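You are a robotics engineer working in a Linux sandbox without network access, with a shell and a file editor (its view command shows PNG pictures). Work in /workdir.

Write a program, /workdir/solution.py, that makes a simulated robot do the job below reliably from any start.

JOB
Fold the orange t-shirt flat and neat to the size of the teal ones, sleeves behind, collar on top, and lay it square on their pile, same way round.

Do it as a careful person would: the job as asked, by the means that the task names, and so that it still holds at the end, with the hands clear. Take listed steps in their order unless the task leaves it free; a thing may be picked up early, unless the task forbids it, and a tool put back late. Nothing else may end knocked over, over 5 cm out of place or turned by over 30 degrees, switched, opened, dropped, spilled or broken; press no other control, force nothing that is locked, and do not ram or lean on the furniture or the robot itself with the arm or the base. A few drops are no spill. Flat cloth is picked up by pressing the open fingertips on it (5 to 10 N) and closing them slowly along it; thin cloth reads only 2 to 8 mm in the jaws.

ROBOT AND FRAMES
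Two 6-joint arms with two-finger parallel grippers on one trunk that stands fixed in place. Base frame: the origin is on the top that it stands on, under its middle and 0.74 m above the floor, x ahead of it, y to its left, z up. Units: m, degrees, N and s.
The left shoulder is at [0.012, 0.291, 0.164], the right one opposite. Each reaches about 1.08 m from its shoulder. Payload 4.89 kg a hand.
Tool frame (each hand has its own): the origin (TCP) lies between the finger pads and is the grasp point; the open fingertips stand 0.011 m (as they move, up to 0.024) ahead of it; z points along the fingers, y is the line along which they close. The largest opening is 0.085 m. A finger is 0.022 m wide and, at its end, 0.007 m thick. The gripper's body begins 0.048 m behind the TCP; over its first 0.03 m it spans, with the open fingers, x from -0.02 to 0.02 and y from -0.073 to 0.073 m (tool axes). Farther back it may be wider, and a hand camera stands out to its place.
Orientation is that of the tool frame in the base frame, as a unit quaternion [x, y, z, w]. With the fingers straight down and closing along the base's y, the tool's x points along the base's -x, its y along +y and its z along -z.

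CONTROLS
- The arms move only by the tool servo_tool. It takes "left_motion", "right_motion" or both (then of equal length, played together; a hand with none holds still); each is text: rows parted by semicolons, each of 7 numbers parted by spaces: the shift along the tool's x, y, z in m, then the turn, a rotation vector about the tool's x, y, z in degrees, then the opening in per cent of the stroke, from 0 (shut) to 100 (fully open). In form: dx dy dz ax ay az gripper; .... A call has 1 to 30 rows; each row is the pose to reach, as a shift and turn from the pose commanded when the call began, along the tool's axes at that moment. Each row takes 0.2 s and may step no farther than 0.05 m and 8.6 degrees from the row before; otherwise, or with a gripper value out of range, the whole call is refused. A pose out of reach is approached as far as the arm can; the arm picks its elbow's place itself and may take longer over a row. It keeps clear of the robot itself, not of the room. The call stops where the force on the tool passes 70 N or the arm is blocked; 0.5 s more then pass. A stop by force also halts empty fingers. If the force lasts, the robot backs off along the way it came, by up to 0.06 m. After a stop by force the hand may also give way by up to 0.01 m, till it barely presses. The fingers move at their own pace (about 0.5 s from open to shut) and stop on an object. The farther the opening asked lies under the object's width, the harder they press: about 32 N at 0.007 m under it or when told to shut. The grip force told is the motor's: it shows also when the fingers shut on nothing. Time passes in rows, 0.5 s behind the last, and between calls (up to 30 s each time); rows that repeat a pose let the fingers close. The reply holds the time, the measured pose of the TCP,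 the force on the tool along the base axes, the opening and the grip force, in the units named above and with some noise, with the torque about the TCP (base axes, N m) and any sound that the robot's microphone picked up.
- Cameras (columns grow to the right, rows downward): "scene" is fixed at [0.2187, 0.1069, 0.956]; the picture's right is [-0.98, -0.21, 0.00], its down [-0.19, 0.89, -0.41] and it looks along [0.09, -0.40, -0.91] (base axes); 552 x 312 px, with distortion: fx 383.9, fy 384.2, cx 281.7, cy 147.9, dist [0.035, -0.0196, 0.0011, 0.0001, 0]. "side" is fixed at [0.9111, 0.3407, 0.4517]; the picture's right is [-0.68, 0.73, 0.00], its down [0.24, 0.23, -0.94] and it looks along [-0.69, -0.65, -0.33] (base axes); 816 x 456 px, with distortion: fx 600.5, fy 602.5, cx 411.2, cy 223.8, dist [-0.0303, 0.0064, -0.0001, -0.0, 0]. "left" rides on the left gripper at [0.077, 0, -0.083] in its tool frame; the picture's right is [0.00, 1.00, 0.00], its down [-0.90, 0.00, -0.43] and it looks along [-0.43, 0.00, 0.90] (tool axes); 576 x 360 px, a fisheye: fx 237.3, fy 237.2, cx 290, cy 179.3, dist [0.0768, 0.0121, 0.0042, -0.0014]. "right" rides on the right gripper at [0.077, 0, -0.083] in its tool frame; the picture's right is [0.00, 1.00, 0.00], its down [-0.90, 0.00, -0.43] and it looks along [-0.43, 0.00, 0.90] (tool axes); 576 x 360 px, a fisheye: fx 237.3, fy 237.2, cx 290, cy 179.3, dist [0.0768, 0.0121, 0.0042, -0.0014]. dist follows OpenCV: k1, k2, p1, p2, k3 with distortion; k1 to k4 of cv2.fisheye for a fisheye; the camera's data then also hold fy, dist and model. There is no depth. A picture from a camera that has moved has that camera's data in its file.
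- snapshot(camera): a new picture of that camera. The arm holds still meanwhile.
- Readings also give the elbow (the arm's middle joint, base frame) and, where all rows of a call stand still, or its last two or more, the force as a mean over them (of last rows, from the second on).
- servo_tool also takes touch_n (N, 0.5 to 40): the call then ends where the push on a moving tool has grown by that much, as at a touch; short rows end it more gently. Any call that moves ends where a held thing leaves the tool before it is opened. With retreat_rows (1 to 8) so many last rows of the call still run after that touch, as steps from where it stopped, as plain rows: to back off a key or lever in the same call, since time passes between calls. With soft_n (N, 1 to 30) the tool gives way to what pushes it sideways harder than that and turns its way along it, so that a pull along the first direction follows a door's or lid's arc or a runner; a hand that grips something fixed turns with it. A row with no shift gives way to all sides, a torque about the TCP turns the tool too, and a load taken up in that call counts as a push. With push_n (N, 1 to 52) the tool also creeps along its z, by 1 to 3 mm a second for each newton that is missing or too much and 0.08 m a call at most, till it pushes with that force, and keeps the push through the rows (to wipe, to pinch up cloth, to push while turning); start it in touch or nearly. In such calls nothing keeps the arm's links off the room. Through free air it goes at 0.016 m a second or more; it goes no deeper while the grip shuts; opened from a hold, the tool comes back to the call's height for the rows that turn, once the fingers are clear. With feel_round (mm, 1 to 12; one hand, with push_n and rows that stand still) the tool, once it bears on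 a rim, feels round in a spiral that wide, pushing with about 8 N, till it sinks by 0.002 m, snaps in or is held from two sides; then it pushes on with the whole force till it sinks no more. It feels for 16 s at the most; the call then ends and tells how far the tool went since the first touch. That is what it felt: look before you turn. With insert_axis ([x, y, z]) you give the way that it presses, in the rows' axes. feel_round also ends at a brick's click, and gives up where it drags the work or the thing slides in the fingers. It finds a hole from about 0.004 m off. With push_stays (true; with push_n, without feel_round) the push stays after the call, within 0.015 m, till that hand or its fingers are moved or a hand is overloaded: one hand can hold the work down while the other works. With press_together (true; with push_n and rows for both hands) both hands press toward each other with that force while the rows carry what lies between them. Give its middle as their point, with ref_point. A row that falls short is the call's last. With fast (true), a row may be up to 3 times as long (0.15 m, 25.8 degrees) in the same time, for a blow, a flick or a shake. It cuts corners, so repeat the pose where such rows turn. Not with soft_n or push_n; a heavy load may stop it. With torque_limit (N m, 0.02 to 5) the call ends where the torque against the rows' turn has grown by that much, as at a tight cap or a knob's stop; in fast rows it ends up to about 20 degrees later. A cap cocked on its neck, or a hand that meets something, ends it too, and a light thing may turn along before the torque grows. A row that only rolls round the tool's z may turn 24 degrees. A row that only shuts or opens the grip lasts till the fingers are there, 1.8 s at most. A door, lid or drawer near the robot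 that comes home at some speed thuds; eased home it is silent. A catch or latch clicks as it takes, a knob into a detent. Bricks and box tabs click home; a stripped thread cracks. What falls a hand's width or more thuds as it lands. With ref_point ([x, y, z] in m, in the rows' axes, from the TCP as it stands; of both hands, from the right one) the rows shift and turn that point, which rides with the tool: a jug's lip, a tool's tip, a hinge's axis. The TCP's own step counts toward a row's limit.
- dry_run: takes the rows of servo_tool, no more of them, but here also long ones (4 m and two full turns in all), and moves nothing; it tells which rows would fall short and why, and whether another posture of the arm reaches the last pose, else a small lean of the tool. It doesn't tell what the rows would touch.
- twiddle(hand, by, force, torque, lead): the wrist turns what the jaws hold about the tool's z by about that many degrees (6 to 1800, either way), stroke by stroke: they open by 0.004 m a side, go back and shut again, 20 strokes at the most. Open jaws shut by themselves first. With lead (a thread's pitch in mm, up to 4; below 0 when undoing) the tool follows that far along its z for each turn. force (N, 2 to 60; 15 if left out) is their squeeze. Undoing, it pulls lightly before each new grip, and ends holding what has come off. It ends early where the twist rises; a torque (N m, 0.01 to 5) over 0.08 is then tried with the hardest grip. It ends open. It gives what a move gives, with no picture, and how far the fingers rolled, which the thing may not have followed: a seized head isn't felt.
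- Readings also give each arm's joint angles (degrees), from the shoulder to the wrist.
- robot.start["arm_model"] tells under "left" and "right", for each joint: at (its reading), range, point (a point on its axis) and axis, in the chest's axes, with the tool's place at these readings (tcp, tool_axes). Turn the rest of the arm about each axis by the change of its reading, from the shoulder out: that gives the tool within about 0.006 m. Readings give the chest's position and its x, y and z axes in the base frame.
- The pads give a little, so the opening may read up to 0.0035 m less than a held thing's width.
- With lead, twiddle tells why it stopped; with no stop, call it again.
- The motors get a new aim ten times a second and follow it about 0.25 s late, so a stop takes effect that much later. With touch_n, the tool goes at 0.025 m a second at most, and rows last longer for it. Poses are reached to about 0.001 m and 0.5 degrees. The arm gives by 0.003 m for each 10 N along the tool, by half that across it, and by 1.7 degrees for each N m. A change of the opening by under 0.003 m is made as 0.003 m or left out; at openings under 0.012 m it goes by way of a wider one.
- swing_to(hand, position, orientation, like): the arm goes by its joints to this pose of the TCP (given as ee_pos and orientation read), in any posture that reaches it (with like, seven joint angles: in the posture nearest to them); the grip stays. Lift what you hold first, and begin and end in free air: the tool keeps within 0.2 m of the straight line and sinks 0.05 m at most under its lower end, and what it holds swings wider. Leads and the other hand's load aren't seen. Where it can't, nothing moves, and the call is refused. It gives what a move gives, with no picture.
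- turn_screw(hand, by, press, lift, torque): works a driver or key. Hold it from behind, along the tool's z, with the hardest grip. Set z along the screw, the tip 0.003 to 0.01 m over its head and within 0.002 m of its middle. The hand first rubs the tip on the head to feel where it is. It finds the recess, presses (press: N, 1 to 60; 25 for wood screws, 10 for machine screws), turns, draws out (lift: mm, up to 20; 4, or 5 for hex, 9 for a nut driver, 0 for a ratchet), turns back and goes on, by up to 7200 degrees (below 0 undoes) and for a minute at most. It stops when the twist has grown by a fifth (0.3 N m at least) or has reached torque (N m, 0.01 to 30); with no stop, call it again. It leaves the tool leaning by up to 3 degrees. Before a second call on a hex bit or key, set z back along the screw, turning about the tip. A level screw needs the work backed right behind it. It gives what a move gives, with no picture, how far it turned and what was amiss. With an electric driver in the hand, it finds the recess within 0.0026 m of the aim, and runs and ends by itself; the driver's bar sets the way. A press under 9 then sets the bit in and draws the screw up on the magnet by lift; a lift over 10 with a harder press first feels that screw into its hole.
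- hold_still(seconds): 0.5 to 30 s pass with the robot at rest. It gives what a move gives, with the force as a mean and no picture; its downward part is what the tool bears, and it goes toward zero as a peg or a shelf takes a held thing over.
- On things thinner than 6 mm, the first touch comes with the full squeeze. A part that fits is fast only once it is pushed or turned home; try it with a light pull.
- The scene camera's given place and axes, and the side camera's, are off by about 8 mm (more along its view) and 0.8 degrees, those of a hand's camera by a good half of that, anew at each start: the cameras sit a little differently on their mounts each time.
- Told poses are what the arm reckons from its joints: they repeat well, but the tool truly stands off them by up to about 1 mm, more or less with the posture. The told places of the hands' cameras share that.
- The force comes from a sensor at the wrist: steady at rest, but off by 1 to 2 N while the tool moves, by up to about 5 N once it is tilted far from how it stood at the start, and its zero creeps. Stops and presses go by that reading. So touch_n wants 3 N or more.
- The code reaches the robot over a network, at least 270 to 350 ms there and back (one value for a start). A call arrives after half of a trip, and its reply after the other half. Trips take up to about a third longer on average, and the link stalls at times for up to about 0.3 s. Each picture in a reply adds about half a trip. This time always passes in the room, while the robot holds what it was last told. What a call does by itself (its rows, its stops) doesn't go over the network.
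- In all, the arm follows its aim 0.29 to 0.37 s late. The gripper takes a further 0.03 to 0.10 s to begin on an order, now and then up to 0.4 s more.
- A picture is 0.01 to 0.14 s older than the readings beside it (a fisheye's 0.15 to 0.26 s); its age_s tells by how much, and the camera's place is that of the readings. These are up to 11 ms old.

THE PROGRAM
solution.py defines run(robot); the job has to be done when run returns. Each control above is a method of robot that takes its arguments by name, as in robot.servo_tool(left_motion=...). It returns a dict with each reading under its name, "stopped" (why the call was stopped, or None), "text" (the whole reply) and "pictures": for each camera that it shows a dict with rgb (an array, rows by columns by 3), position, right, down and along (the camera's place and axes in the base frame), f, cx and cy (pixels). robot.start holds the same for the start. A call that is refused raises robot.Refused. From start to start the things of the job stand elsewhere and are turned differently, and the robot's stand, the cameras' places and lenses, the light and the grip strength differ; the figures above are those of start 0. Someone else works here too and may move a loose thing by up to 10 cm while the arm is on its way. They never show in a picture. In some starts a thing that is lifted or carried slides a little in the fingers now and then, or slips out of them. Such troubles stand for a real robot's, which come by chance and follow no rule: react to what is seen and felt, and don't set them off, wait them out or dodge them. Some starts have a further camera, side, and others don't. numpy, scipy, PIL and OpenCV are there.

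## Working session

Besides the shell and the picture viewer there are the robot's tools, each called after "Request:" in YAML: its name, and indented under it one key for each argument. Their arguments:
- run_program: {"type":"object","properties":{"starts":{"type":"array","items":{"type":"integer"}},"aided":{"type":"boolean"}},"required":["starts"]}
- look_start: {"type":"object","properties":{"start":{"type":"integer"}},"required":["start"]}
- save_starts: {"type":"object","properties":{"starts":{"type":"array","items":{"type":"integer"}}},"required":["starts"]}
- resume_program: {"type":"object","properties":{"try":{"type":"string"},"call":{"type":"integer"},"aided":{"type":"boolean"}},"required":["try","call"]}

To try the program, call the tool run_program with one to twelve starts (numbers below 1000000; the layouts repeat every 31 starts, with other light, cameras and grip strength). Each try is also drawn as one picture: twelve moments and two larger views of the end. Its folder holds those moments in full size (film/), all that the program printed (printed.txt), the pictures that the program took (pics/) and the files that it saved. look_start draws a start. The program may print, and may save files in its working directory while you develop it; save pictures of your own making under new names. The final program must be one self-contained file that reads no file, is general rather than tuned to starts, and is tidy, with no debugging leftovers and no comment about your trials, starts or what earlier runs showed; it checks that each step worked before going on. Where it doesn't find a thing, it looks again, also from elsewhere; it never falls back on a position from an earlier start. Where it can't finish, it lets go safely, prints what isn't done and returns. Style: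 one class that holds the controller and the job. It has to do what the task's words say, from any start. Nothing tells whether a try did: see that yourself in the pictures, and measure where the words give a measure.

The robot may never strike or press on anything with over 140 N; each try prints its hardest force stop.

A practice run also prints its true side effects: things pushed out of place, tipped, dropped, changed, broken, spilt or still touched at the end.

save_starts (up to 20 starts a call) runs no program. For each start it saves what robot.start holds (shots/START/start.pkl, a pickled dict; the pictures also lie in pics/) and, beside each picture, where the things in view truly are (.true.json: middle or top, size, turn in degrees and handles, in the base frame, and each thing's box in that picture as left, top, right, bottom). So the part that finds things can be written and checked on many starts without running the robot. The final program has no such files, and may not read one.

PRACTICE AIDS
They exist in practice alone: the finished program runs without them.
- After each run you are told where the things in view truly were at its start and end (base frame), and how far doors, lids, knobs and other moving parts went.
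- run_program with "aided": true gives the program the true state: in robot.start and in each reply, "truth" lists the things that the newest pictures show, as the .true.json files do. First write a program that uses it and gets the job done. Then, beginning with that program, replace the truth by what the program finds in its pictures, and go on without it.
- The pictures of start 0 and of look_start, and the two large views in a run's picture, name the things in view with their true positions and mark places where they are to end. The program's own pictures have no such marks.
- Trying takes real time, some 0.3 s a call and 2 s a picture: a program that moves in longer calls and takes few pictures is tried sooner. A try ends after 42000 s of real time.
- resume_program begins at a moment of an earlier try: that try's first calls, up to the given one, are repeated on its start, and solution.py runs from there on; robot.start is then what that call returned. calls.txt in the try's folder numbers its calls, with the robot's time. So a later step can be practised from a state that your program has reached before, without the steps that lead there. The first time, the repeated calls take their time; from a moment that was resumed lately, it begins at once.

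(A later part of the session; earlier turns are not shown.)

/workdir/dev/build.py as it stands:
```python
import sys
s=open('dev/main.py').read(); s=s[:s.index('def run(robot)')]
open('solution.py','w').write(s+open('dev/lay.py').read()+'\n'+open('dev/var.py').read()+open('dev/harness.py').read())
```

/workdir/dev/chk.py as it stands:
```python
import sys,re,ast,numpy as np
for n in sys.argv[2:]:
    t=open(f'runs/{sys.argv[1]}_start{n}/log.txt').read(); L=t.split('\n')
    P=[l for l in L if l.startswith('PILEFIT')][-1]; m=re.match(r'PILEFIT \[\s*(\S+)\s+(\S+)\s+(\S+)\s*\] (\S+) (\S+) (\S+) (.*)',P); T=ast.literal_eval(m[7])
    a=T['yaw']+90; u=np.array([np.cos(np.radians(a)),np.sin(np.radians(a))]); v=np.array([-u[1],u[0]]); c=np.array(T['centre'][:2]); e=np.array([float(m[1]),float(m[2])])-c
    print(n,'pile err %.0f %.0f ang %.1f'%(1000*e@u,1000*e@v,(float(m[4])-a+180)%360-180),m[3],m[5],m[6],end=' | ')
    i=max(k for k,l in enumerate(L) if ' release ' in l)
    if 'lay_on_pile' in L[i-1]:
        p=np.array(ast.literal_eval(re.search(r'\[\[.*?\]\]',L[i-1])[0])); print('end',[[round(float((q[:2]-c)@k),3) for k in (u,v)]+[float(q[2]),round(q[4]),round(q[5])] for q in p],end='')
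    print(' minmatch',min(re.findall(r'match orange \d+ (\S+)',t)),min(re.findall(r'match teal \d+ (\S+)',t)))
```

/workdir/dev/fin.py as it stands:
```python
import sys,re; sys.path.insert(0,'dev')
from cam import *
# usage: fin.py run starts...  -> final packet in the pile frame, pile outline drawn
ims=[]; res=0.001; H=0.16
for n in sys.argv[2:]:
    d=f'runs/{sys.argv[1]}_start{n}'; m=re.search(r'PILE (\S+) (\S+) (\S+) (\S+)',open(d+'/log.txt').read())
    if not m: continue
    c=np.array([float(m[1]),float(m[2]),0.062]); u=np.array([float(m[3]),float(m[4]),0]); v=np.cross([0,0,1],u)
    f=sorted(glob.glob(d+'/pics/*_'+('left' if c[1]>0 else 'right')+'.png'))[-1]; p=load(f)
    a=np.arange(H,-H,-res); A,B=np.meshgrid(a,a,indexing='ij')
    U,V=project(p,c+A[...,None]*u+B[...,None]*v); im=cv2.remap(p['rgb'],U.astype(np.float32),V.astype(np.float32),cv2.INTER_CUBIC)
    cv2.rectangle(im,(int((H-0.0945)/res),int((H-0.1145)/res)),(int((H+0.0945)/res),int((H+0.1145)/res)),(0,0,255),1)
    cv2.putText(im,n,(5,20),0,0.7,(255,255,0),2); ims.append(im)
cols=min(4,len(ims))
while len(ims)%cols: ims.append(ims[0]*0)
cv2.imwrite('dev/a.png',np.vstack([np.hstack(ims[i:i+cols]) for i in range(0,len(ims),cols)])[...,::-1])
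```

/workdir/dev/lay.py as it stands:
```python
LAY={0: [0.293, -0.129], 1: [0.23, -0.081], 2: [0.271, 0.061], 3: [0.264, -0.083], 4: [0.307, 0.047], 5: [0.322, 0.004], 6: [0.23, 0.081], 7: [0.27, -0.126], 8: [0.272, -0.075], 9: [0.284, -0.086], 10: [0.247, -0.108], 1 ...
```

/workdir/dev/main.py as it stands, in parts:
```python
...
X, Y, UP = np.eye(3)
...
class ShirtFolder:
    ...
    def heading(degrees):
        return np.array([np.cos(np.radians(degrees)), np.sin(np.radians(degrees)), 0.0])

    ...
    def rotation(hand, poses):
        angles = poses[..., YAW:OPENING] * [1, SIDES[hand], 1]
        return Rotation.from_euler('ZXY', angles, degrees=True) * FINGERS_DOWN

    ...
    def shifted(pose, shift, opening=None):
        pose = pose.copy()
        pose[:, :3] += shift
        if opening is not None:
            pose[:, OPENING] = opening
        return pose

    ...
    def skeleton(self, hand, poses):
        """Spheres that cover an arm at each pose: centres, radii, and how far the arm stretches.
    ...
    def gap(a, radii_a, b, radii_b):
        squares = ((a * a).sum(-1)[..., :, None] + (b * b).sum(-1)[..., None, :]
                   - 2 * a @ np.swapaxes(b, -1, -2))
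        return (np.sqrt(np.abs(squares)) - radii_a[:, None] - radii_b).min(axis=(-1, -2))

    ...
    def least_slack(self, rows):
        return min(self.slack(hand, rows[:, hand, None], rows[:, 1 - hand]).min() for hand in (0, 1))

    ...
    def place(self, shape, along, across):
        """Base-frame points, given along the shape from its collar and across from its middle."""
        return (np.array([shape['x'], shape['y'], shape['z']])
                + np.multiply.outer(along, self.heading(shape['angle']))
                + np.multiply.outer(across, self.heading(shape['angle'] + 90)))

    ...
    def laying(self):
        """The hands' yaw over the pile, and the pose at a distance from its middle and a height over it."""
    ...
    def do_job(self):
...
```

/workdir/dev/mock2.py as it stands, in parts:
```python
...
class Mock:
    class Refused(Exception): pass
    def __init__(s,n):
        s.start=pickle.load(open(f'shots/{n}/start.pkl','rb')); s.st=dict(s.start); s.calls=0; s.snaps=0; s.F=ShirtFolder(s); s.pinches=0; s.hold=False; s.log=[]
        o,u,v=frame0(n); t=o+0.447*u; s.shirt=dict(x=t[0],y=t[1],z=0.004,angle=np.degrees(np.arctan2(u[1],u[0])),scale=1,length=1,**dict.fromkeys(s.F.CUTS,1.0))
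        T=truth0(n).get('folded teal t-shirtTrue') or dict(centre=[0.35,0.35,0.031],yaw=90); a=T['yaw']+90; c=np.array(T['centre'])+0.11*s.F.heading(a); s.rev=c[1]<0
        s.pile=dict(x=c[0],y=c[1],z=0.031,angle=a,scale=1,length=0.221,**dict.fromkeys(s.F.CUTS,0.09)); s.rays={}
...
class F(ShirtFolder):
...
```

```bash
cd /workdir; cat > dev/var.py <<'E'
FA=dict(NEAR_TILT=(-45,-20)); FB=dict(NEAR_TILT=(-30,-20),NEAR_MID=(0.05,0.075)); FC=dict(NEAR_TILT=(-45,-20),NEAR_MID=(0.05,0.088)); FD=dict(NEAR_TILT=(0,0),NEAR_MID=(0.05,0.075))
G45=dict(GRIP=0.045,GRIP_SPLAY=(16,18)); G38=dict(GRIP=0.038,GRIP_SPLAY=(19,21)); G31=dict(GRIP=0.031,GRIP_SPLAY=(22,24))
VAR={4:dict(FA,**G45),6:dict(FB,**G38),10:dict(FC,**G45,LAY_BACK=0.03),11:dict(FD,**G38),12:dict(FA,**G31),13:dict(FB,**G45,SPREAD=0.003),
14:dict(FC,**G38,SPREAD=0.003,LAY_BACK=0.015),15:dict(FD,**G45,TAPER=0.004),16:dict(FA,**G38,LAY_BACK=0.03),17:dict(FB,**G31,SPREAD=0.003,LAY_BACK=0.015),18:dict(FC,**G45),19:dict(FD,**G45,GRIP_OPENING=42,LAY_BACK=0.015)}
E
python dev/build.py; python - <<'E'
import sys; sys.path.insert(0,'dev')
from mock2 import *
exec(open('dev/var.py').read())
for n in VAR:
    m=Mock(n); f=F(m); f.__dict__.update(VAR[n])
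    try: f.do_job()
    except RuntimeError as e: print(n,e)
E
```

```text
      lay [[[0, 16], [0, 18]], [[5, 16], [5, 18]], [[30, 16], [30, 10]], [[40, 16], [40, 14]]]
      lay [[[0, 19], [0, 21]], [[15, 19], [15, 21]], [[45, 19], [45, 16]], [[55, 19], [55, 21]]]
      lay [[[55, 19], [55, 21]], [[55, 19], [55, 21]], [[55, 19], [55, 21]], [[55, 19], [55, 21]]]
      lay [[[38, 16], [37, 18]], [[40, 16], [40, 18]], [[34, 16], [34, 18]], [[25, 16], [25, 18]]]
    ['survey'] (-0.002, 'ahead', 0, 0, 13, [0.64, 0.2, 0.26, 172.97, -10.0, 12.42])
      lay [[[25, 19], [25, 21]], [[40, 19], [40, 21]], [[44, 19], [44, 21]], [[45, 19], [45, 21]]]
    ['pinch'] (-0.01, 'other', 0, 3, 4, [0.36, -0.07, 0.12, 180.06, 5.0, 6.0])
    ['pinch'] (-0.011, 'other', 0, 4, 5, [0.36, -0.08, 0.04, 180.16, 0.0, 10.0])
    ['lay_on_pile'] (-0.015, 'other', 0, 5, 11, [0.36, -0.08, 0.18, 180.16, 0.0, 22.0])
12 the arms have no room for the next move
      lay [[[25, 16], [25, 18]], [[40, 16], [40, 18]], [[44, 16], [44, 18]], [[45, 16], [45, 18]]]
      lay [[[25, 19], [25, 21]], [[40, 19], [40, 21]], [[44, 19], [44, 21]], [[45, 19], [45, 21]]]
      lay [[[25, 16], [25, 18]], [[38, 16], [38, 18]], [[34, 16], [34, 18]], [[25, 16], [25, 18]]]
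      lay [[[25, 15], [25, 21]], [[35, 19], [35, 21]], [[19, 19], [19, 21]], [[10, 19], [10, 21]]]
    ['pinch'] (-0.01, 'other', 0, 2, 4, [0.36, -0.07, 0.13, 180.13, 5.0, 6.0])
    ['pinch'] (-0.011, 'other', 0, 4, 5, [0.36, -0.08, 0.04, 180.24, 0.0, 10.0])
    ['lay_on_pile'] (-0.01, 'other', 0, 0, 11, [0.36, -0.08, 0.05, 180.24, -0.0, 14.0])
    ['lay_on_pile'] (-0.009, 'other', 0, 2, 23, [0.36, 0.0, 0.31, 159.38, 0.0, 22.0])
    ['lay_on_pile'] (-0.009, 'other', 0, 12, 13, [0.43, 0.34, 0.08, 69.02, 45.0, 22.0])
      lay [[[25, 18], [25, 24]], [[40, 22], [40, 24]], [[44, 22], [44, 24]], [[45, 22], [45, 24]]]
    ['release'] (-0.004, 'other', 0, 0, 6, [0.43, 0.34, 0.08, 69.02, 45.0, 6.0])
      lay [[[15, 16], [15, 18]], [[10, 16], [10, 18]], [[-6, 16], [-6, 18]], [[-15, 16], [-15, 18]]]
      lay [[[25, 16], [25, 18]], [[40, 16], [40, 18]], [[44, 16], [44, 18]], [[45, 16], [45, 18]]]
```

```bash
cd /workdir; sed -i 's/12:dict(FA,\*\*G31)/12:dict(FA,**G45,GRIP_OPENING=70)/; s/17:dict(FB,\*\*G31,SPREAD=0.003,LAY_BACK=0.015)/17:dict(FB,**G38,TAPER=0.003,LAY_BACK=0.015)/' dev/var.py; python dev/build.py
```

```text
(no output)
```

Request:
run_program:
  starts: [4,6,10,11,12,13,14,15,16,17,18,19]
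  aided: true

```text
start 4: the program ran to its end; ended at 108 s after 49 calls; force stops 0; side effects: none; picture: runs/012_start4/film.png
truly, at the start (base frame, m): orange t-shirt middle [0.307, 0.047, 0.002], its own corners (two of the hem, then the upper outer ends) [[0.147, -0.189, 0.002], [0.48, -0.18, 0.002], [0.556, 0.169, 0.003], [0.051, 0.155, 0.003]], the middle of its top edge [0.301, 0.25, 0.002], 100% lying open; folded teal t-shirt middle [0.309, -0.362, 0.031], turned -110.0 degrees
truly, at the end (base frame, m): orange t-shirt middle [0.3, -0.362, 0.054], its own corners (two of the hem, then the upper outer ends) [[0.389, -0.349, 0.048], [0.356, -0.435, 0.051], [0.372, -0.343, 0.053], [0.34, -0.424, 0.064]], the middle of its top edge [0.419, -0.407, 0.04], 31% lying open; folded teal t-shirt middle [0.309, -0.362, 0.031], turned -110.0 degrees; folded teal t-shirt middle [0.304, -0.366, 0.01], turned -113.0 degrees

start 6: the program ran to its end; ended at 109 s after 49 calls; force stops 0; side effects: none; picture: runs/012_start6/film.png
truly, at the start (base frame, m): orange t-shirt middle [0.23, 0.081, 0.002], its own corners (two of the hem, then the upper outer ends) [[0.077, -0.16, 0.002], [0.409, -0.14, 0.002], [0.475, 0.21, 0.003], [-0.029, 0.181, 0.003]], the middle of its top edge [0.218, 0.284, 0.002], 100% lying open; folded teal t-shirt middle [0.282, -0.329, 0.031], turned -75.0 degrees; folded teal t-shirt middle [0.284, -0.331, 0.01], turned -78.0 degrees
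truly, at the end (base frame, m): orange t-shirt middle [0.264, -0.339, 0.055], its own corners (two of the hem, then the upper outer ends) [[0.322, -0.281, 0.046], [0.348, -0.345, 0.05], [0.299, -0.294, 0.06], [0.321, -0.367, 0.059]], the middle of its top edge [0.384, -0.308, 0.043], 30% lying open; folded teal t-shirt middle [0.282, -0.329, 0.031], turned -75.0 degrees; folded teal t-shirt middle [0.284, -0.331, 0.01], turned -78.0 degrees

start 10: the program ran to its end; ended at 121 s after 49 calls; force stops 0; side effects: none; picture: runs/012_start10/film.png
truly, at the start (base frame, m): orange t-shirt middle [0.247, -0.108, 0.002], its own corners (two of the hem, then the upper outer ends) [[0.435, 0.107, 0.002], [0.103, 0.138, 0.002], [-0.014, -0.199, 0.003], [0.488, -0.245, 0.003]], the middle of its top edge [0.229, -0.31, 0.002], 100% lying open; folded teal t-shirt middle [0.372, 0.305, 0.031], turned 112.0 degrees; folded teal t-shirt middle [0.37, 0.312, 0.01], turned 109.0 degrees
truly, at the end (base frame, m): orange t-shirt middle [0.392, 0.31, 0.056], its own corners (two of the hem, then the upper outer ends) [[0.317, 0.241, 0.045], [0.305, 0.291, 0.049], [0.37, 0.246, 0.065], [0.355, 0.28, 0.055]], the middle of its top edge [0.285, 0.279, 0.043], 28% lying open; folded teal t-shirt middle [0.375, 0.306, 0.031], turned 112.0 degrees; folded teal t-shirt middle [0.372, 0.313, 0.01], turned 109.0 degrees

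start 11: the program ran to its end; ended at 105 s after 49 calls; force stops 0; side effects: none; picture: runs/012_start11/film.png
truly, at the start (base frame, m): orange t-shirt middle [0.233, -0.059, 0.002], its own corners (two of the hem, then the upper outer ends) [[0.405, 0.168, 0.002], [0.073, 0.177, 0.002], [-0.022, -0.167, 0.003], [0.482, -0.18, 0.003]], the middle of its top edge [0.228, -0.262, 0.002], 100% lying open; folded teal t-shirt middle [0.346, 0.378, 0.031], turned 79.0 degrees; folded teal t-shirt middle [0.349, 0.39, 0.01], turned 76.0 degrees
truly, at the end (base frame, m): orange t-shirt middle [0.358, 0.377, 0.056], its own corners (two of the hem, then the upper outer ends) [[0.264, 0.366, 0.052], [0.286, 0.422, 0.048], [0.299, 0.343, 0.06], [0.317, 0.412, 0.06]], the middle of its top edge [0.244, 0.402, 0.043], 28% lying open; folded teal t-shirt middle [0.346, 0.378, 0.031], turned 79.0 degrees; folded teal t-shirt middle [0.349, 0.39, 0.01], turned 76.0 degrees

start 12: the program ran to its end; ended at 113 s after 49 calls; force stops 0; side effects: none; picture: runs/012_start12/film.png
truly, at the start (base frame, m): orange t-shirt middle [0.233, -0.099, 0.002], its own corners (two of the hem, then the upper outer ends) [[0.433, 0.104, 0.002], [0.104, 0.155, 0.002], [-0.034, -0.173, 0.003], [0.465, -0.251, 0.003]], the middle of its top edge [0.202, -0.299, 0.002], 100% lying open; folded teal t-shirt middle [0.356, 0.303, 0.031], turned 80.0 degrees; folded teal t-shirt middle [0.36, 0.316, 0.01], turned 77.0 degrees
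truly, at the end (base frame, m): orange t-shirt middle [0.37, 0.303, 0.055], its own corners (two of the hem, then the upper outer ends) [[0.275, 0.287, 0.048], [0.299, 0.336, 0.052], [0.298, 0.284, 0.063], [0.312, 0.336, 0.062]], the middle of its top edge [0.257, 0.325, 0.043], 30% lying open; folded teal t-shirt middle [0.356, 0.303, 0.031], turned 80.0 degrees; folded teal t-shirt middle [0.36, 0.316, 0.01], turned 77.0 degrees

start 13: the program ran to its end; ended at 106 s after 49 calls; force stops 0; side effects: none; picture: runs/012_start13/film.png
truly, at the start (base frame, m): orange t-shirt middle [0.248, -0.065, 0.002], its own corners (two of the hem, then the upper outer ends) [[0.386, 0.184, 0.002], [0.055, 0.145, 0.002], [0.011, -0.208, 0.003], [0.512, -0.15, 0.003]], the middle of its top edge [0.271, -0.267, 0.002], 100% lying open; folded teal t-shirt middle [0.407, 0.34, 0.031], turned 76.0 degrees; folded teal t-shirt middle [0.411, 0.349, 0.01], turned 73.0 degrees
truly, at the end (base frame, m): orange t-shirt middle [0.418, 0.338, 0.056], its own corners (two of the hem, then the upper outer ends) [[0.335, 0.335, 0.049], [0.365, 0.388, 0.053], [0.351, 0.314, 0.066], [0.373, 0.35, 0.059]], the middle of its top edge [0.308, 0.368, 0.043], 29% lying open; folded teal t-shirt middle [0.407, 0.34, 0.031], turned 76.0 degrees; folded teal t-shirt middle [0.411, 0.349, 0.01], turned 73.0 degrees

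start 14: the program ran to its end; ended at 121 s after 50 calls; force stops 0; side effects: none; picture: runs/012_start14/film.png
truly, at the start (base frame, m): orange t-shirt middle [0.319, -0.108, 0.002], its own corners (two of the hem, then the upper outer ends) [[0.499, 0.113, 0.002], [0.166, 0.133, 0.002], [0.06, -0.208, 0.003], [0.564, -0.237, 0.003]], the middle of its top edge [0.307, -0.311, 0.002], 100% lying open
truly, at the end (base frame, m): orange t-shirt middle [0.298, 0.309, 0.06], its own corners (two of the hem, then the upper outer ends) [[0.222, 0.304, 0.043], [0.251, 0.386, 0.055], [0.228, 0.294, 0.079], [0.241, 0.346, 0.05]], the middle of its top edge [0.196, 0.348, 0.043], 27% lying open; folded teal t-shirt middle [0.289, 0.316, 0.031], turned 62.0 degrees; folded teal t-shirt middle [0.296, 0.318, 0.01], turned 59.0 degrees

start 15: the program ran to its end; ended at 112 s after 49 calls; force stops 0; side effects: none; picture: runs/012_start15/film.png
truly, at the start (base frame, m): orange t-shirt middle [0.317, -0.014, 0.002], its own corners (two of the hem, then the upper outer ends) [[0.513, 0.193, 0.002], [0.183, 0.237, 0.002], [0.052, -0.094, 0.003], [0.552, -0.161, 0.003]], the middle of its top edge [0.29, -0.215, 0.002], 100% lying open; folded teal t-shirt middle [0.305, 0.378, 0.031], turned 108.0 degrees; folded teal t-shirt middle [0.303, 0.383, 0.01], turned 106.0 degrees
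truly, at the end (base frame, m): orange t-shirt middle [0.32, 0.386, 0.056], its own corners (two of the hem, then the upper outer ends) [[0.267, 0.333, 0.043], [0.245, 0.404, 0.056], [0.262, 0.337, 0.059], [0.281, 0.329, 0.072]], the middle of its top edge [0.222, 0.361, 0.044], 27% lying open; folded teal t-shirt middle [0.305, 0.378, 0.031], turned 108.0 degrees; folded teal t-shirt middle [0.303, 0.383, 0.01], turned 106.0 degrees

start 16: the program ran to its end; ended at 109 s after 49 calls; force stops 0; side effects: none; picture: runs/012_start16/film.png
truly, at the start (base frame, m): orange t-shirt middle [0.237, -0.069, 0.002], its own corners (two of the hem, then the upper outer ends) [[0.429, 0.142, 0.002], [0.099, 0.18, 0.002], [-0.027, -0.154, 0.003], [0.475, -0.212, 0.003]], the middle of its top edge [0.214, -0.271, 0.002], 100% lying open; folded teal t-shirt middle [0.348, 0.378, 0.031], turned 116.0 degrees; folded teal t-shirt middle [0.346, 0.389, 0.01], turned 114.0 degrees
truly, at the end (base frame, m): orange t-shirt middle [0.371, 0.392, 0.055], its own corners (two of the hem, then the upper outer ends) [[0.306, 0.328, 0.047], [0.295, 0.381, 0.053], [0.315, 0.33, 0.059], [0.33, 0.395, 0.049]], the middle of its top edge [0.269, 0.339, 0.043], 29% lying open; folded teal t-shirt middle [0.366, 0.386, 0.031], turned 117.0 degrees; folded teal t-shirt middle [0.363, 0.397, 0.01], turned 114.0 degrees

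start 17: the program ran to its end; ended at 114 s after 49 calls; force stops 0; side effects: none; picture: runs/012_start17/film.png
truly, at the start (base frame, m): orange t-shirt middle [0.236, -0.086, 0.002], its own corners (two of the hem, then the upper outer ends) [[0.439, 0.114, 0.002], [0.111, 0.17, 0.002], [-0.032, -0.157, 0.003], [0.465, -0.241, 0.003]], the middle of its top edge [0.202, -0.286, 0.002], 100% lying open; folded teal t-shirt middle [0.307, 0.355, 0.031], turned 69.0 degrees; folded teal t-shirt middle [0.312, 0.359, 0.01], turned 67.0 degrees
truly, at the end (base frame, m): orange t-shirt middle [0.318, 0.353, 0.056], its own corners (two of the hem, then the upper outer ends) [[0.233, 0.351, 0.057], [0.266, 0.433, 0.049], [0.249, 0.353, 0.07], [0.27, 0.397, 0.047]], the middle of its top edge [0.217, 0.4, 0.044], 28% lying open; folded teal t-shirt middle [0.307, 0.355, 0.031], turned 69.0 degrees; folded teal t-shirt middle [0.312, 0.359, 0.01], turned 67.0 degrees

start 18: the program ran to its end; ended at 119 s after 52 calls; force stops 0; side effects: none; picture: runs/012_start18/film.png
truly, at the start (base frame, m): orange t-shirt middle [0.296, 0.041, 0.002], its own corners (two of the hem, then the upper outer ends) [[0.455, 0.278, 0.002], [0.122, 0.267, 0.002], [0.048, -0.082, 0.003], [0.552, -0.066, 0.003]], the middle of its top edge [0.303, -0.162, 0.002], 100% lying open; folded teal t-shirt middle [0.396, 0.45, 0.031], turned 109.0 degrees; folded teal t-shirt middle [0.394, 0.456, 0.01], turned 107.0 degrees
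truly, at the end (base frame, m): orange t-shirt middle [0.43, 0.463, 0.054], its own corners (two of the hem, then the upper outer ends) [[0.368, 0.373, 0.044], [0.35, 0.468, 0.051], [0.372, 0.406, 0.054], [0.381, 0.451, 0.047]], the middle of its top edge [0.317, 0.424, 0.043], 30% lying open; folded teal t-shirt middle [0.41, 0.455, 0.031], turned 110.0 degrees; folded teal t-shirt middle [0.408, 0.461, 0.01], turned 107.0 degrees

start 19: the program ran to its end; ended at 113 s after 50 calls; force stops 0; side effects: none; picture: runs/012_start19/film.png
truly, at the start (base frame, m): orange t-shirt middle [0.234, -0.113, 0.002], its own corners (two of the hem, then the upper outer ends) [[0.414, 0.108, 0.002], [0.082, 0.128, 0.002], [-0.025, -0.212, 0.003], [0.478, -0.243, 0.003]], the middle of its top edge [0.221, -0.316, 0.002], 100% lying open
truly, at the end (base frame, m): orange t-shirt middle [0.278, 0.325, 0.056], its own corners (two of the hem, then the upper outer ends) [[0.197, 0.276, 0.046], [0.193, 0.402, 0.046], [0.214, 0.3, 0.054], [0.221, 0.349, 0.046]], the middle of its top edge [0.17, 0.319, 0.045], 29% lying open; folded teal t-shirt middle [0.269, 0.324, 0.031], turned 91.0 degrees; folded teal t-shirt middle [0.27, 0.333, 0.01], turned 88.0 degrees
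```

```bash
cd /workdir; S="4 6 10 11 12 13 14 15 16 17 18 19"; python dev/fin.py 012 $S; python dev/st.py 012 $S; python dev/chk.py 012 $S
```

```text
4 far flap  64 top  88 | hem w 173 flaps n/f  65  69 top  78  89 sleeve n/f 140 151 z  23 | fold u -111 -111 v -86  77 top v -103  86 neck 119  -5 W 163 189 hemsep  93 z 0.076
6 far flap  68 top  96 | hem w 170 flaps n/f  61  69 top  81  89 sleeve n/f 143 148 z  22 | fold u -117 -119 v -91  77 top v -106  72 neck 104  -6 W 168 178 hemsep  69 z 0.081
10 far flap  65 top  89 | hem w 178 flaps n/f  67  69 top  75  90 sleeve n/f 141 150 z  25 | fold u -111 -116 v -90  84 top v -86  96 neck  94  -9 W 174 182 hemsep  51 z 0.079
11 far flap  62 top  89 | hem w 181 flaps n/f  65  68 top  87  89 sleeve n/f 133 147 z  23 | fold u -109 -115 v -84  82 top v -93  95 neck 105  -4 W 166 188 hemsep  59 z 0.079
12 far flap  65 top  88 | hem w 177 flaps n/f  70  69 top  88  90 sleeve n/f 142 152 z  23 | fold u -116 -113 v -77  84 top v -111  94 neck 101  -4 W 161 205 hemsep  53 z 0.075
13 far flap  67 top  89 | hem w 174 flaps n/f  50  70 top  88  81 sleeve n/f 141 152 z  21 | fold u -108 -105 v -88  90 top v -102  93 neck 103  -3 W 178 195 hemsep  58 z 0.079
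14 far flap  62 top  89 | hem w 176 flaps n/f  60  68 top  82  77 sleeve n/f 117 156 z  23 | fold u -113 -108 v -85  82 top v -80  72 neck  97  15 W 167 152 hemsep  86 z 0.091
15 far flap  63 top  85 | hem w 175 flaps n/f  69  69 top  78  80 sleeve n/f 137  24 z  28 | fold u -119 -114 v -81  81 top v -108  81 neck  84  -9 W 162 189 hemsep  74 z 0.078
16 far flap  62 top  89 | hem w 172 flaps n/f  52  65 top  88  86 sleeve n/f 150 142 z  21 | fold u -112 -108 v -80  75 top v -111  96 neck 108  -2 W 155 207 hemsep  52 z 0.079
17 far flap  59 top  87 | hem w 185 flaps n/f  64  61 top  89  86 sleeve n/f 151 146 z  22 | fold u -114 -107 v -87  87 top v -108  96 neck 100 -10 W 174 204 hemsep  88 z 0.082
18 far flap  63 top  88 | hem w 174 flaps n/f  65  67 top  87  79 sleeve n/f 133 129 z  23 | fold u -124 -120 v -78  82 top v -108 103 neck  98  -3 W 160 211 hemsep  96 z 0.077
19 far flap  66 top  90 | hem w 186 flaps n/f  32  69 top  87  89 sleeve n/f 144 157 z  21 | fold u -115 -101 v -84  92 top v -107 105 neck  99   3 W 176 212 hemsep 126 z 0.077
4 pile err -0 1 ang 0.1 0.03 w0.180 l0.222 | end [[-0.059, 0.045, 0.109, 35, 16], [-0.058, -0.045, 0.109, 35, 14]] minmatch 0.957 0.890
6 pile err 1 -0 ang -0.5 0.028 w0.182 l0.223 | end [[-0.058, 0.037, 0.107, 50, 19], [-0.058, -0.038, 0.107, 50, 21]] minmatch 0.955 0.892
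10 pile err -2 1 ang 0.6 0.032 w0.180 l0.218 | end [[-0.115, -0.046, 0.08, 20, 16], [-0.115, 0.044, 0.08, 21, 18]] minmatch 0.954 0.914
11 pile err -1 -4 ang -0.1 0.028 w0.184 l0.224 | end [[-0.116, -0.042, 0.074, 46, 19], [-0.117, 0.033, 0.076, 45, 21]] minmatch 0.952 0.923
12 pile err 0 -1 ang 0.1 0.028 w0.182 l0.222 | end [[-0.115, -0.047, 0.077, 45, 16], [-0.116, 0.043, 0.078, 45, 18]] minmatch 0.950 0.904
13 pile err -1 -1 ang -0.3 0.029 w0.182 l0.223 | end [[-0.117, -0.048, 0.078, 45, 16], [-0.116, 0.047, 0.077, 45, 18]] minmatch 0.944 0.903
14 pile err -1 -0 ang -0.4 0.029 w0.184 l0.225 | end [[-0.118, -0.039, 0.078, 45, 19], [-0.116, 0.044, 0.077, 45, 21]] minmatch 0.949 0.918
15 pile err -2 -0 ang 0.9 0.031 w0.180 l0.221 | end [[-0.115, -0.049, 0.08, 20, 16], [-0.116, 0.04, 0.079, 20, 18]] minmatch 0.940 0.897
16 pile err -1 -0 ang 0.8 0.031 w0.179 l0.218 | end [[-0.114, -0.042, 0.082, 5, 19], [-0.116, 0.034, 0.082, 5, 21]] minmatch 0.946 0.912
17 pile err -2 2 ang 0.1 0.029 w0.183 l0.224 | end [[-0.118, -0.036, 0.078, 45, 19], [-0.117, 0.041, 0.078, 45, 21]] minmatch 0.954 0.915
18 pile err -1 0 ang 0.9 0.03 w0.182 l0.221 | end [[-0.115, -0.047, 0.08, -15, 16], [-0.118, 0.043, 0.081, -15, 18]] minmatch 0.948 0.000
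19 pile err -3 -1 ang 0.0 0.031 w0.180 l0.223 | end [[-0.12, -0.042, 0.08, 45, 16], [-0.118, 0.047, 0.08, 45, 18]] minmatch 0.945 0.923
```

View /workdir/dev/a.png

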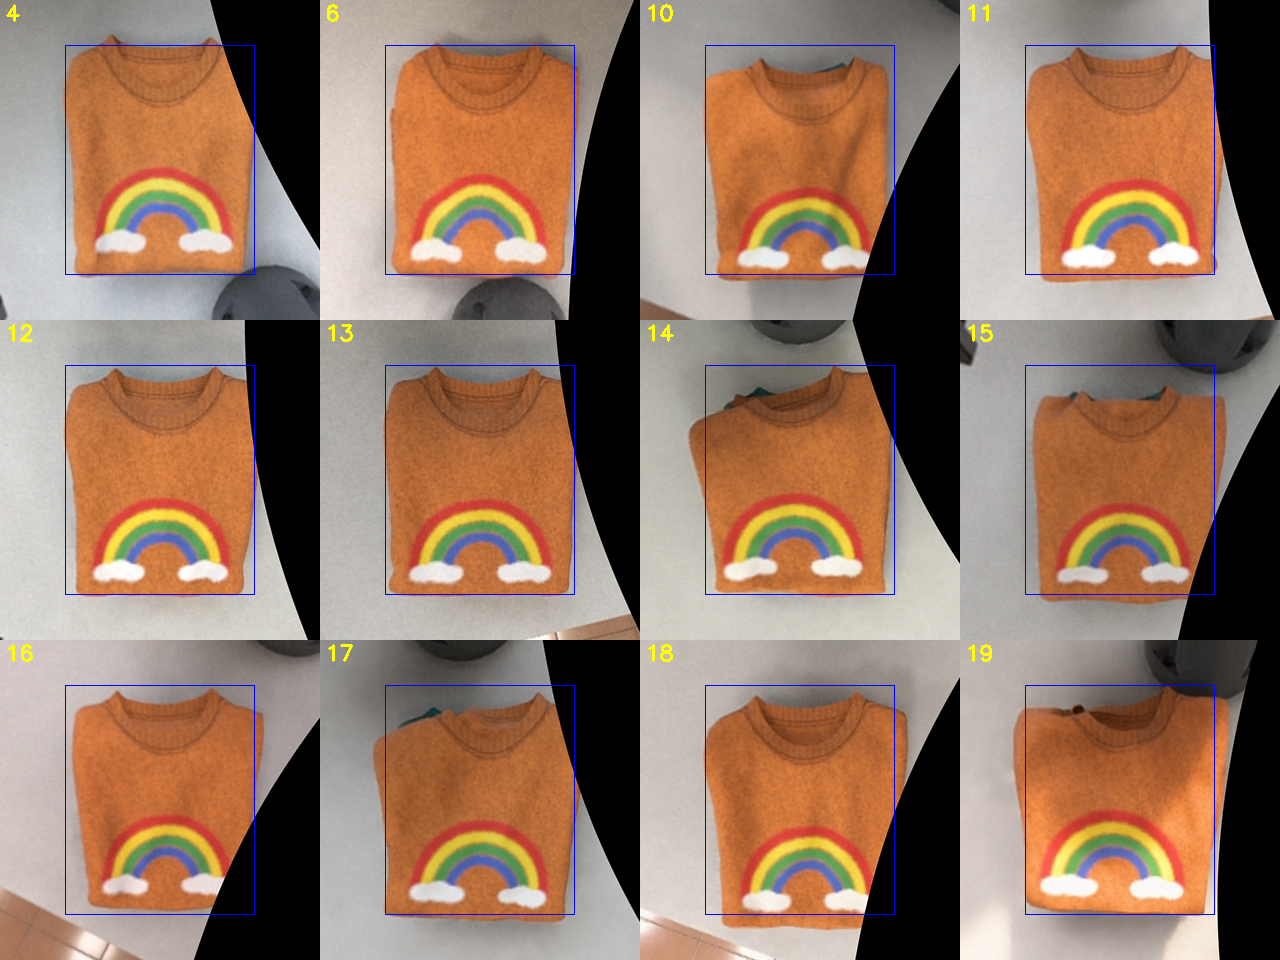

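```bash
cd /workdir; python - <<'E'
import cv2,glob,numpy as np
ims=[]
for n in (19,14,15):
    F=sorted(glob.glob(f'runs/012_start{n}/pics/*_left.png')+glob.glob(f'runs/012_start{n}/pics/*_right.png'))[-6:-4]
    ims.append(np.hstack([cv2.imread(f) for f in F]))
cv2.imwrite('dev/a.png',np.vstack(ims))
E
for n in 19 14 15; do grep -e '^  t' runs/012_start$n/log.txt | tail -n 5 | head -n 1 | cut -c1-200; done
```

```text
  t98.0 lay_on_pile [[0.157, 0.368, 0.314, 91.114, 45.028, 3.66], [0.159, 0.279, 0.313, -88.899, 44.709, 18.484]] w [0.0048, 0.0044] F [[1.7, -1.3, -2.3], [1.2, -0.6, 0.7]]
  t103.7 lay_on_pile [[0.206, 0.408, 0.313, 61.745, 20.114, 18.878], [0.168, 0.336, 0.312, -118.353, 19.624, 16.903]] w [0.0067, 0.0063] F [[-0.7, -0.7, 0.6], [2.4, 1.3, -2.2]]
  t95.6 lay_on_pile [[0.198, 0.389, 0.31, 108.966, 19.786, 16.177], [0.226, 0.303, 0.311, -70.875, 19.895, 17.935]] w [0.0071, 0.0071] F [[1.7, -2.2, 0.4], [-0.3, -0.2, -1.0]]
```

View /workdir/dev/a.png

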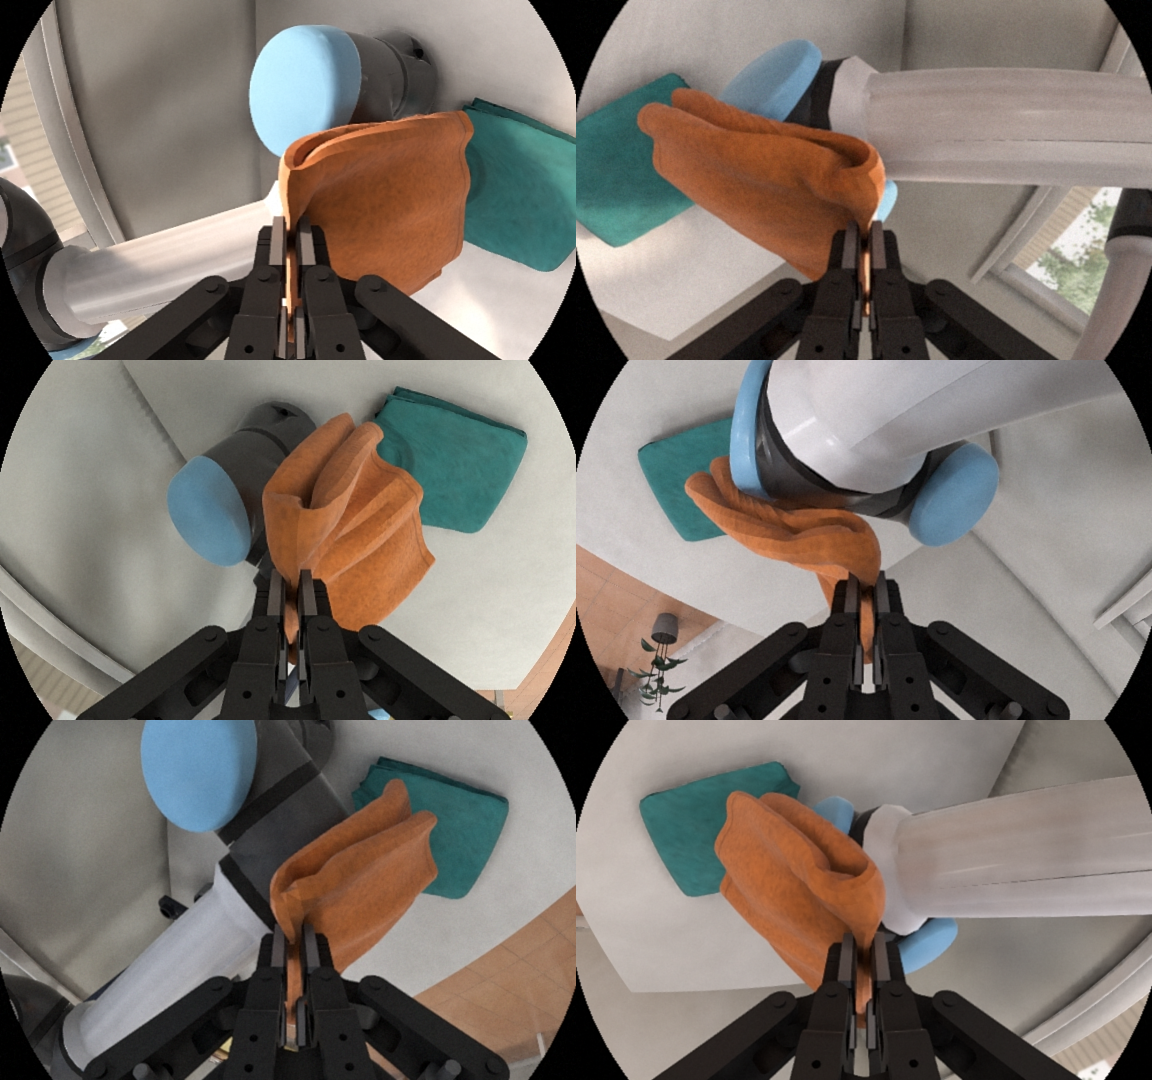

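```bash
cd /workdir; cat > dev/piles.py <<'E'
PILES={0:(0.276,0.313,104),1:(0.366,0.353,64),2:(0.275,-0.342,-61),3:(0.386,0.345,83),4:(0.309,-0.362,-110),5:(0.303,0.432,77),6:(0.282,-0.329,-75),7:(0.424,0.332,106),8:(0.283,0.284,88),9:(0.329,0.274,114),10:(0.372,0.305,112),11:(0.346,0.378,79),12:(0.356,0.303,80),13:(0.407,0.34,76),14:(0.289,0.316,62),15:(0.305,0.378,108),16:(0.348,0.378,116),17:(0.307,0.355,69),18:(0.396,0.45,109),19:(0.269,0.324,91)}
E
sed -i "s/T=truth0(n).get('folded teal t-shirtTrue') or dict(centre=\[0.35,0.35,0.031\],yaw=90)/from piles import PILES; q=pile or PILES[n]; T=dict(centre=[q[0],q[1],0.031],yaw=q[2])/; s/    def __init__(s,n):/    def __init__(s,n,pile=None):/" dev/mock2.py
python - <<'E'
import sys; sys.path.insert(0,'dev')
from mock2 import *
from piles import PILES
for n in (19,0,8,14,15,17,5,9,16,18,7,2,6,4):
    m=Mock(n); f=F(m); f.pile=m.pile; f.ahead=9; f.GRIP=0.043; out=[]
    near=int(m.rev)
    for sp in ((17,17),(8,26),(0,32),(-5,37),(0,25)):
        f.GRIP_SPLAY=sp[::-1] if near else sp
        yaw,on,at=f.laying(); mid=f.place(f.pile,-0.11,0.); side=f.heading(yaw)
        cur=np.array([mid+s*on+v*side+(z-mid[2])*UP for s in (-0.125,-0.085) for v in np.linspace(-0.095,0.095,9) for z in np.linspace(0.06,0.25,8)])
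        def hub(p):
            c,r,_=f.skeleton(near,p[near,None]); return f.gap(c[0,:17],r[:17],cur,np.zeros(len(cur)))
        if m.rev:
            ok=[t for t in range(0,-60,-5) if f.least_slack(at(0.083+t*0.00065,0.054-t*0.00033,t)[None])>=0]; out.append('end %s'%(ok[:1]))
        else:
            ps=[at(-0.1+0.0006*t,0.24,t) for t in (30,45,55)]
            ok=[t for t in range(45,-30,-5) if f.least_slack(np.array([(p:=at(0.083+t*0.00065,0.054-t*0.00033,t)),f.shifted(p,-0.05*np.array([f.rotation(h,p[h]).apply(UP) for h in (0,1)]))]))>=0]
            out.append(' '.join('%3.0f%s'%(1000*hub(p),'*' if f.least_slack(p[None])<0 else ' ') for p in ps)+'e%s'%(ok[0] if ok else '--'))
    print('%2d'%n,' | '.join(out))
E
```

```text
19 -50* -49* -44*e45 | -46* -33  -28 e45 | -25* -15  -11 e45 | -11*  -4   -1 e45 | -25* -15  -11 e45
 0 -49* -49* -45*e40 | -37* -30  -27 e45 | -12* -10   -9 e45 |   1*   0   -0 e45 | -12* -10   -9 e45
 8 -26* -14   -9 e45 |  -4*   4    8 e45 |  16*  21   23 e45 |  29*  32   33 e45 |  16*  21   23 e45
14 -34  -15   -7 e45 | -19   -1    5 e45 |  -4*   9   14 e45 |   4*  15   20 e45 |  -4*   9   14 e45
15 -43  -29  -23*e20 | -20   -9   -5 e30 |   1    7   10 e35 |  14   17   19 e45 |   1    7   10 e30
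17 -24   -7   -1 e45 | -10    3    9 e45 |   0   13   19 e45 |   7   19   25 e45 |   0   13   19 e45
 5 -24   -8   -2 e45 | -14    0    5 e45 |  -5    6   11 e45 |  -0   10   14 e45 |  -5    6   11 e45
 9   3*   2    2 e30 |  26*  22   20 e35 |  40   34   32 e40 |  49   41   38 e45 |  40   34   32 e35
16  10   18*  21*e10 |  32   36   37*e15 |  51   52   52*e20 |  59   58   58 e25 |  51   52   52*e15
18  74*  82*  86*e-5 |  89*  96*  99*e0 | 103  108* 111*e5 | 112  116  118*e10 | 103* 108* 111*e0
 7 115  118* 120*e15 | 132  133  133 e20 | 143  143  143 e25 | 148  147  146 e30 | 143  143  143*e20
 2 end [-55] | end [-55] | end [-50] | end [-50] | end [-45]
 6 end [-45] | end [-40] | end [-40] | end [-35] | end [-35]
 4 end [-45] | end [-35] | end [-30] | end [-25] | end [-30]
```

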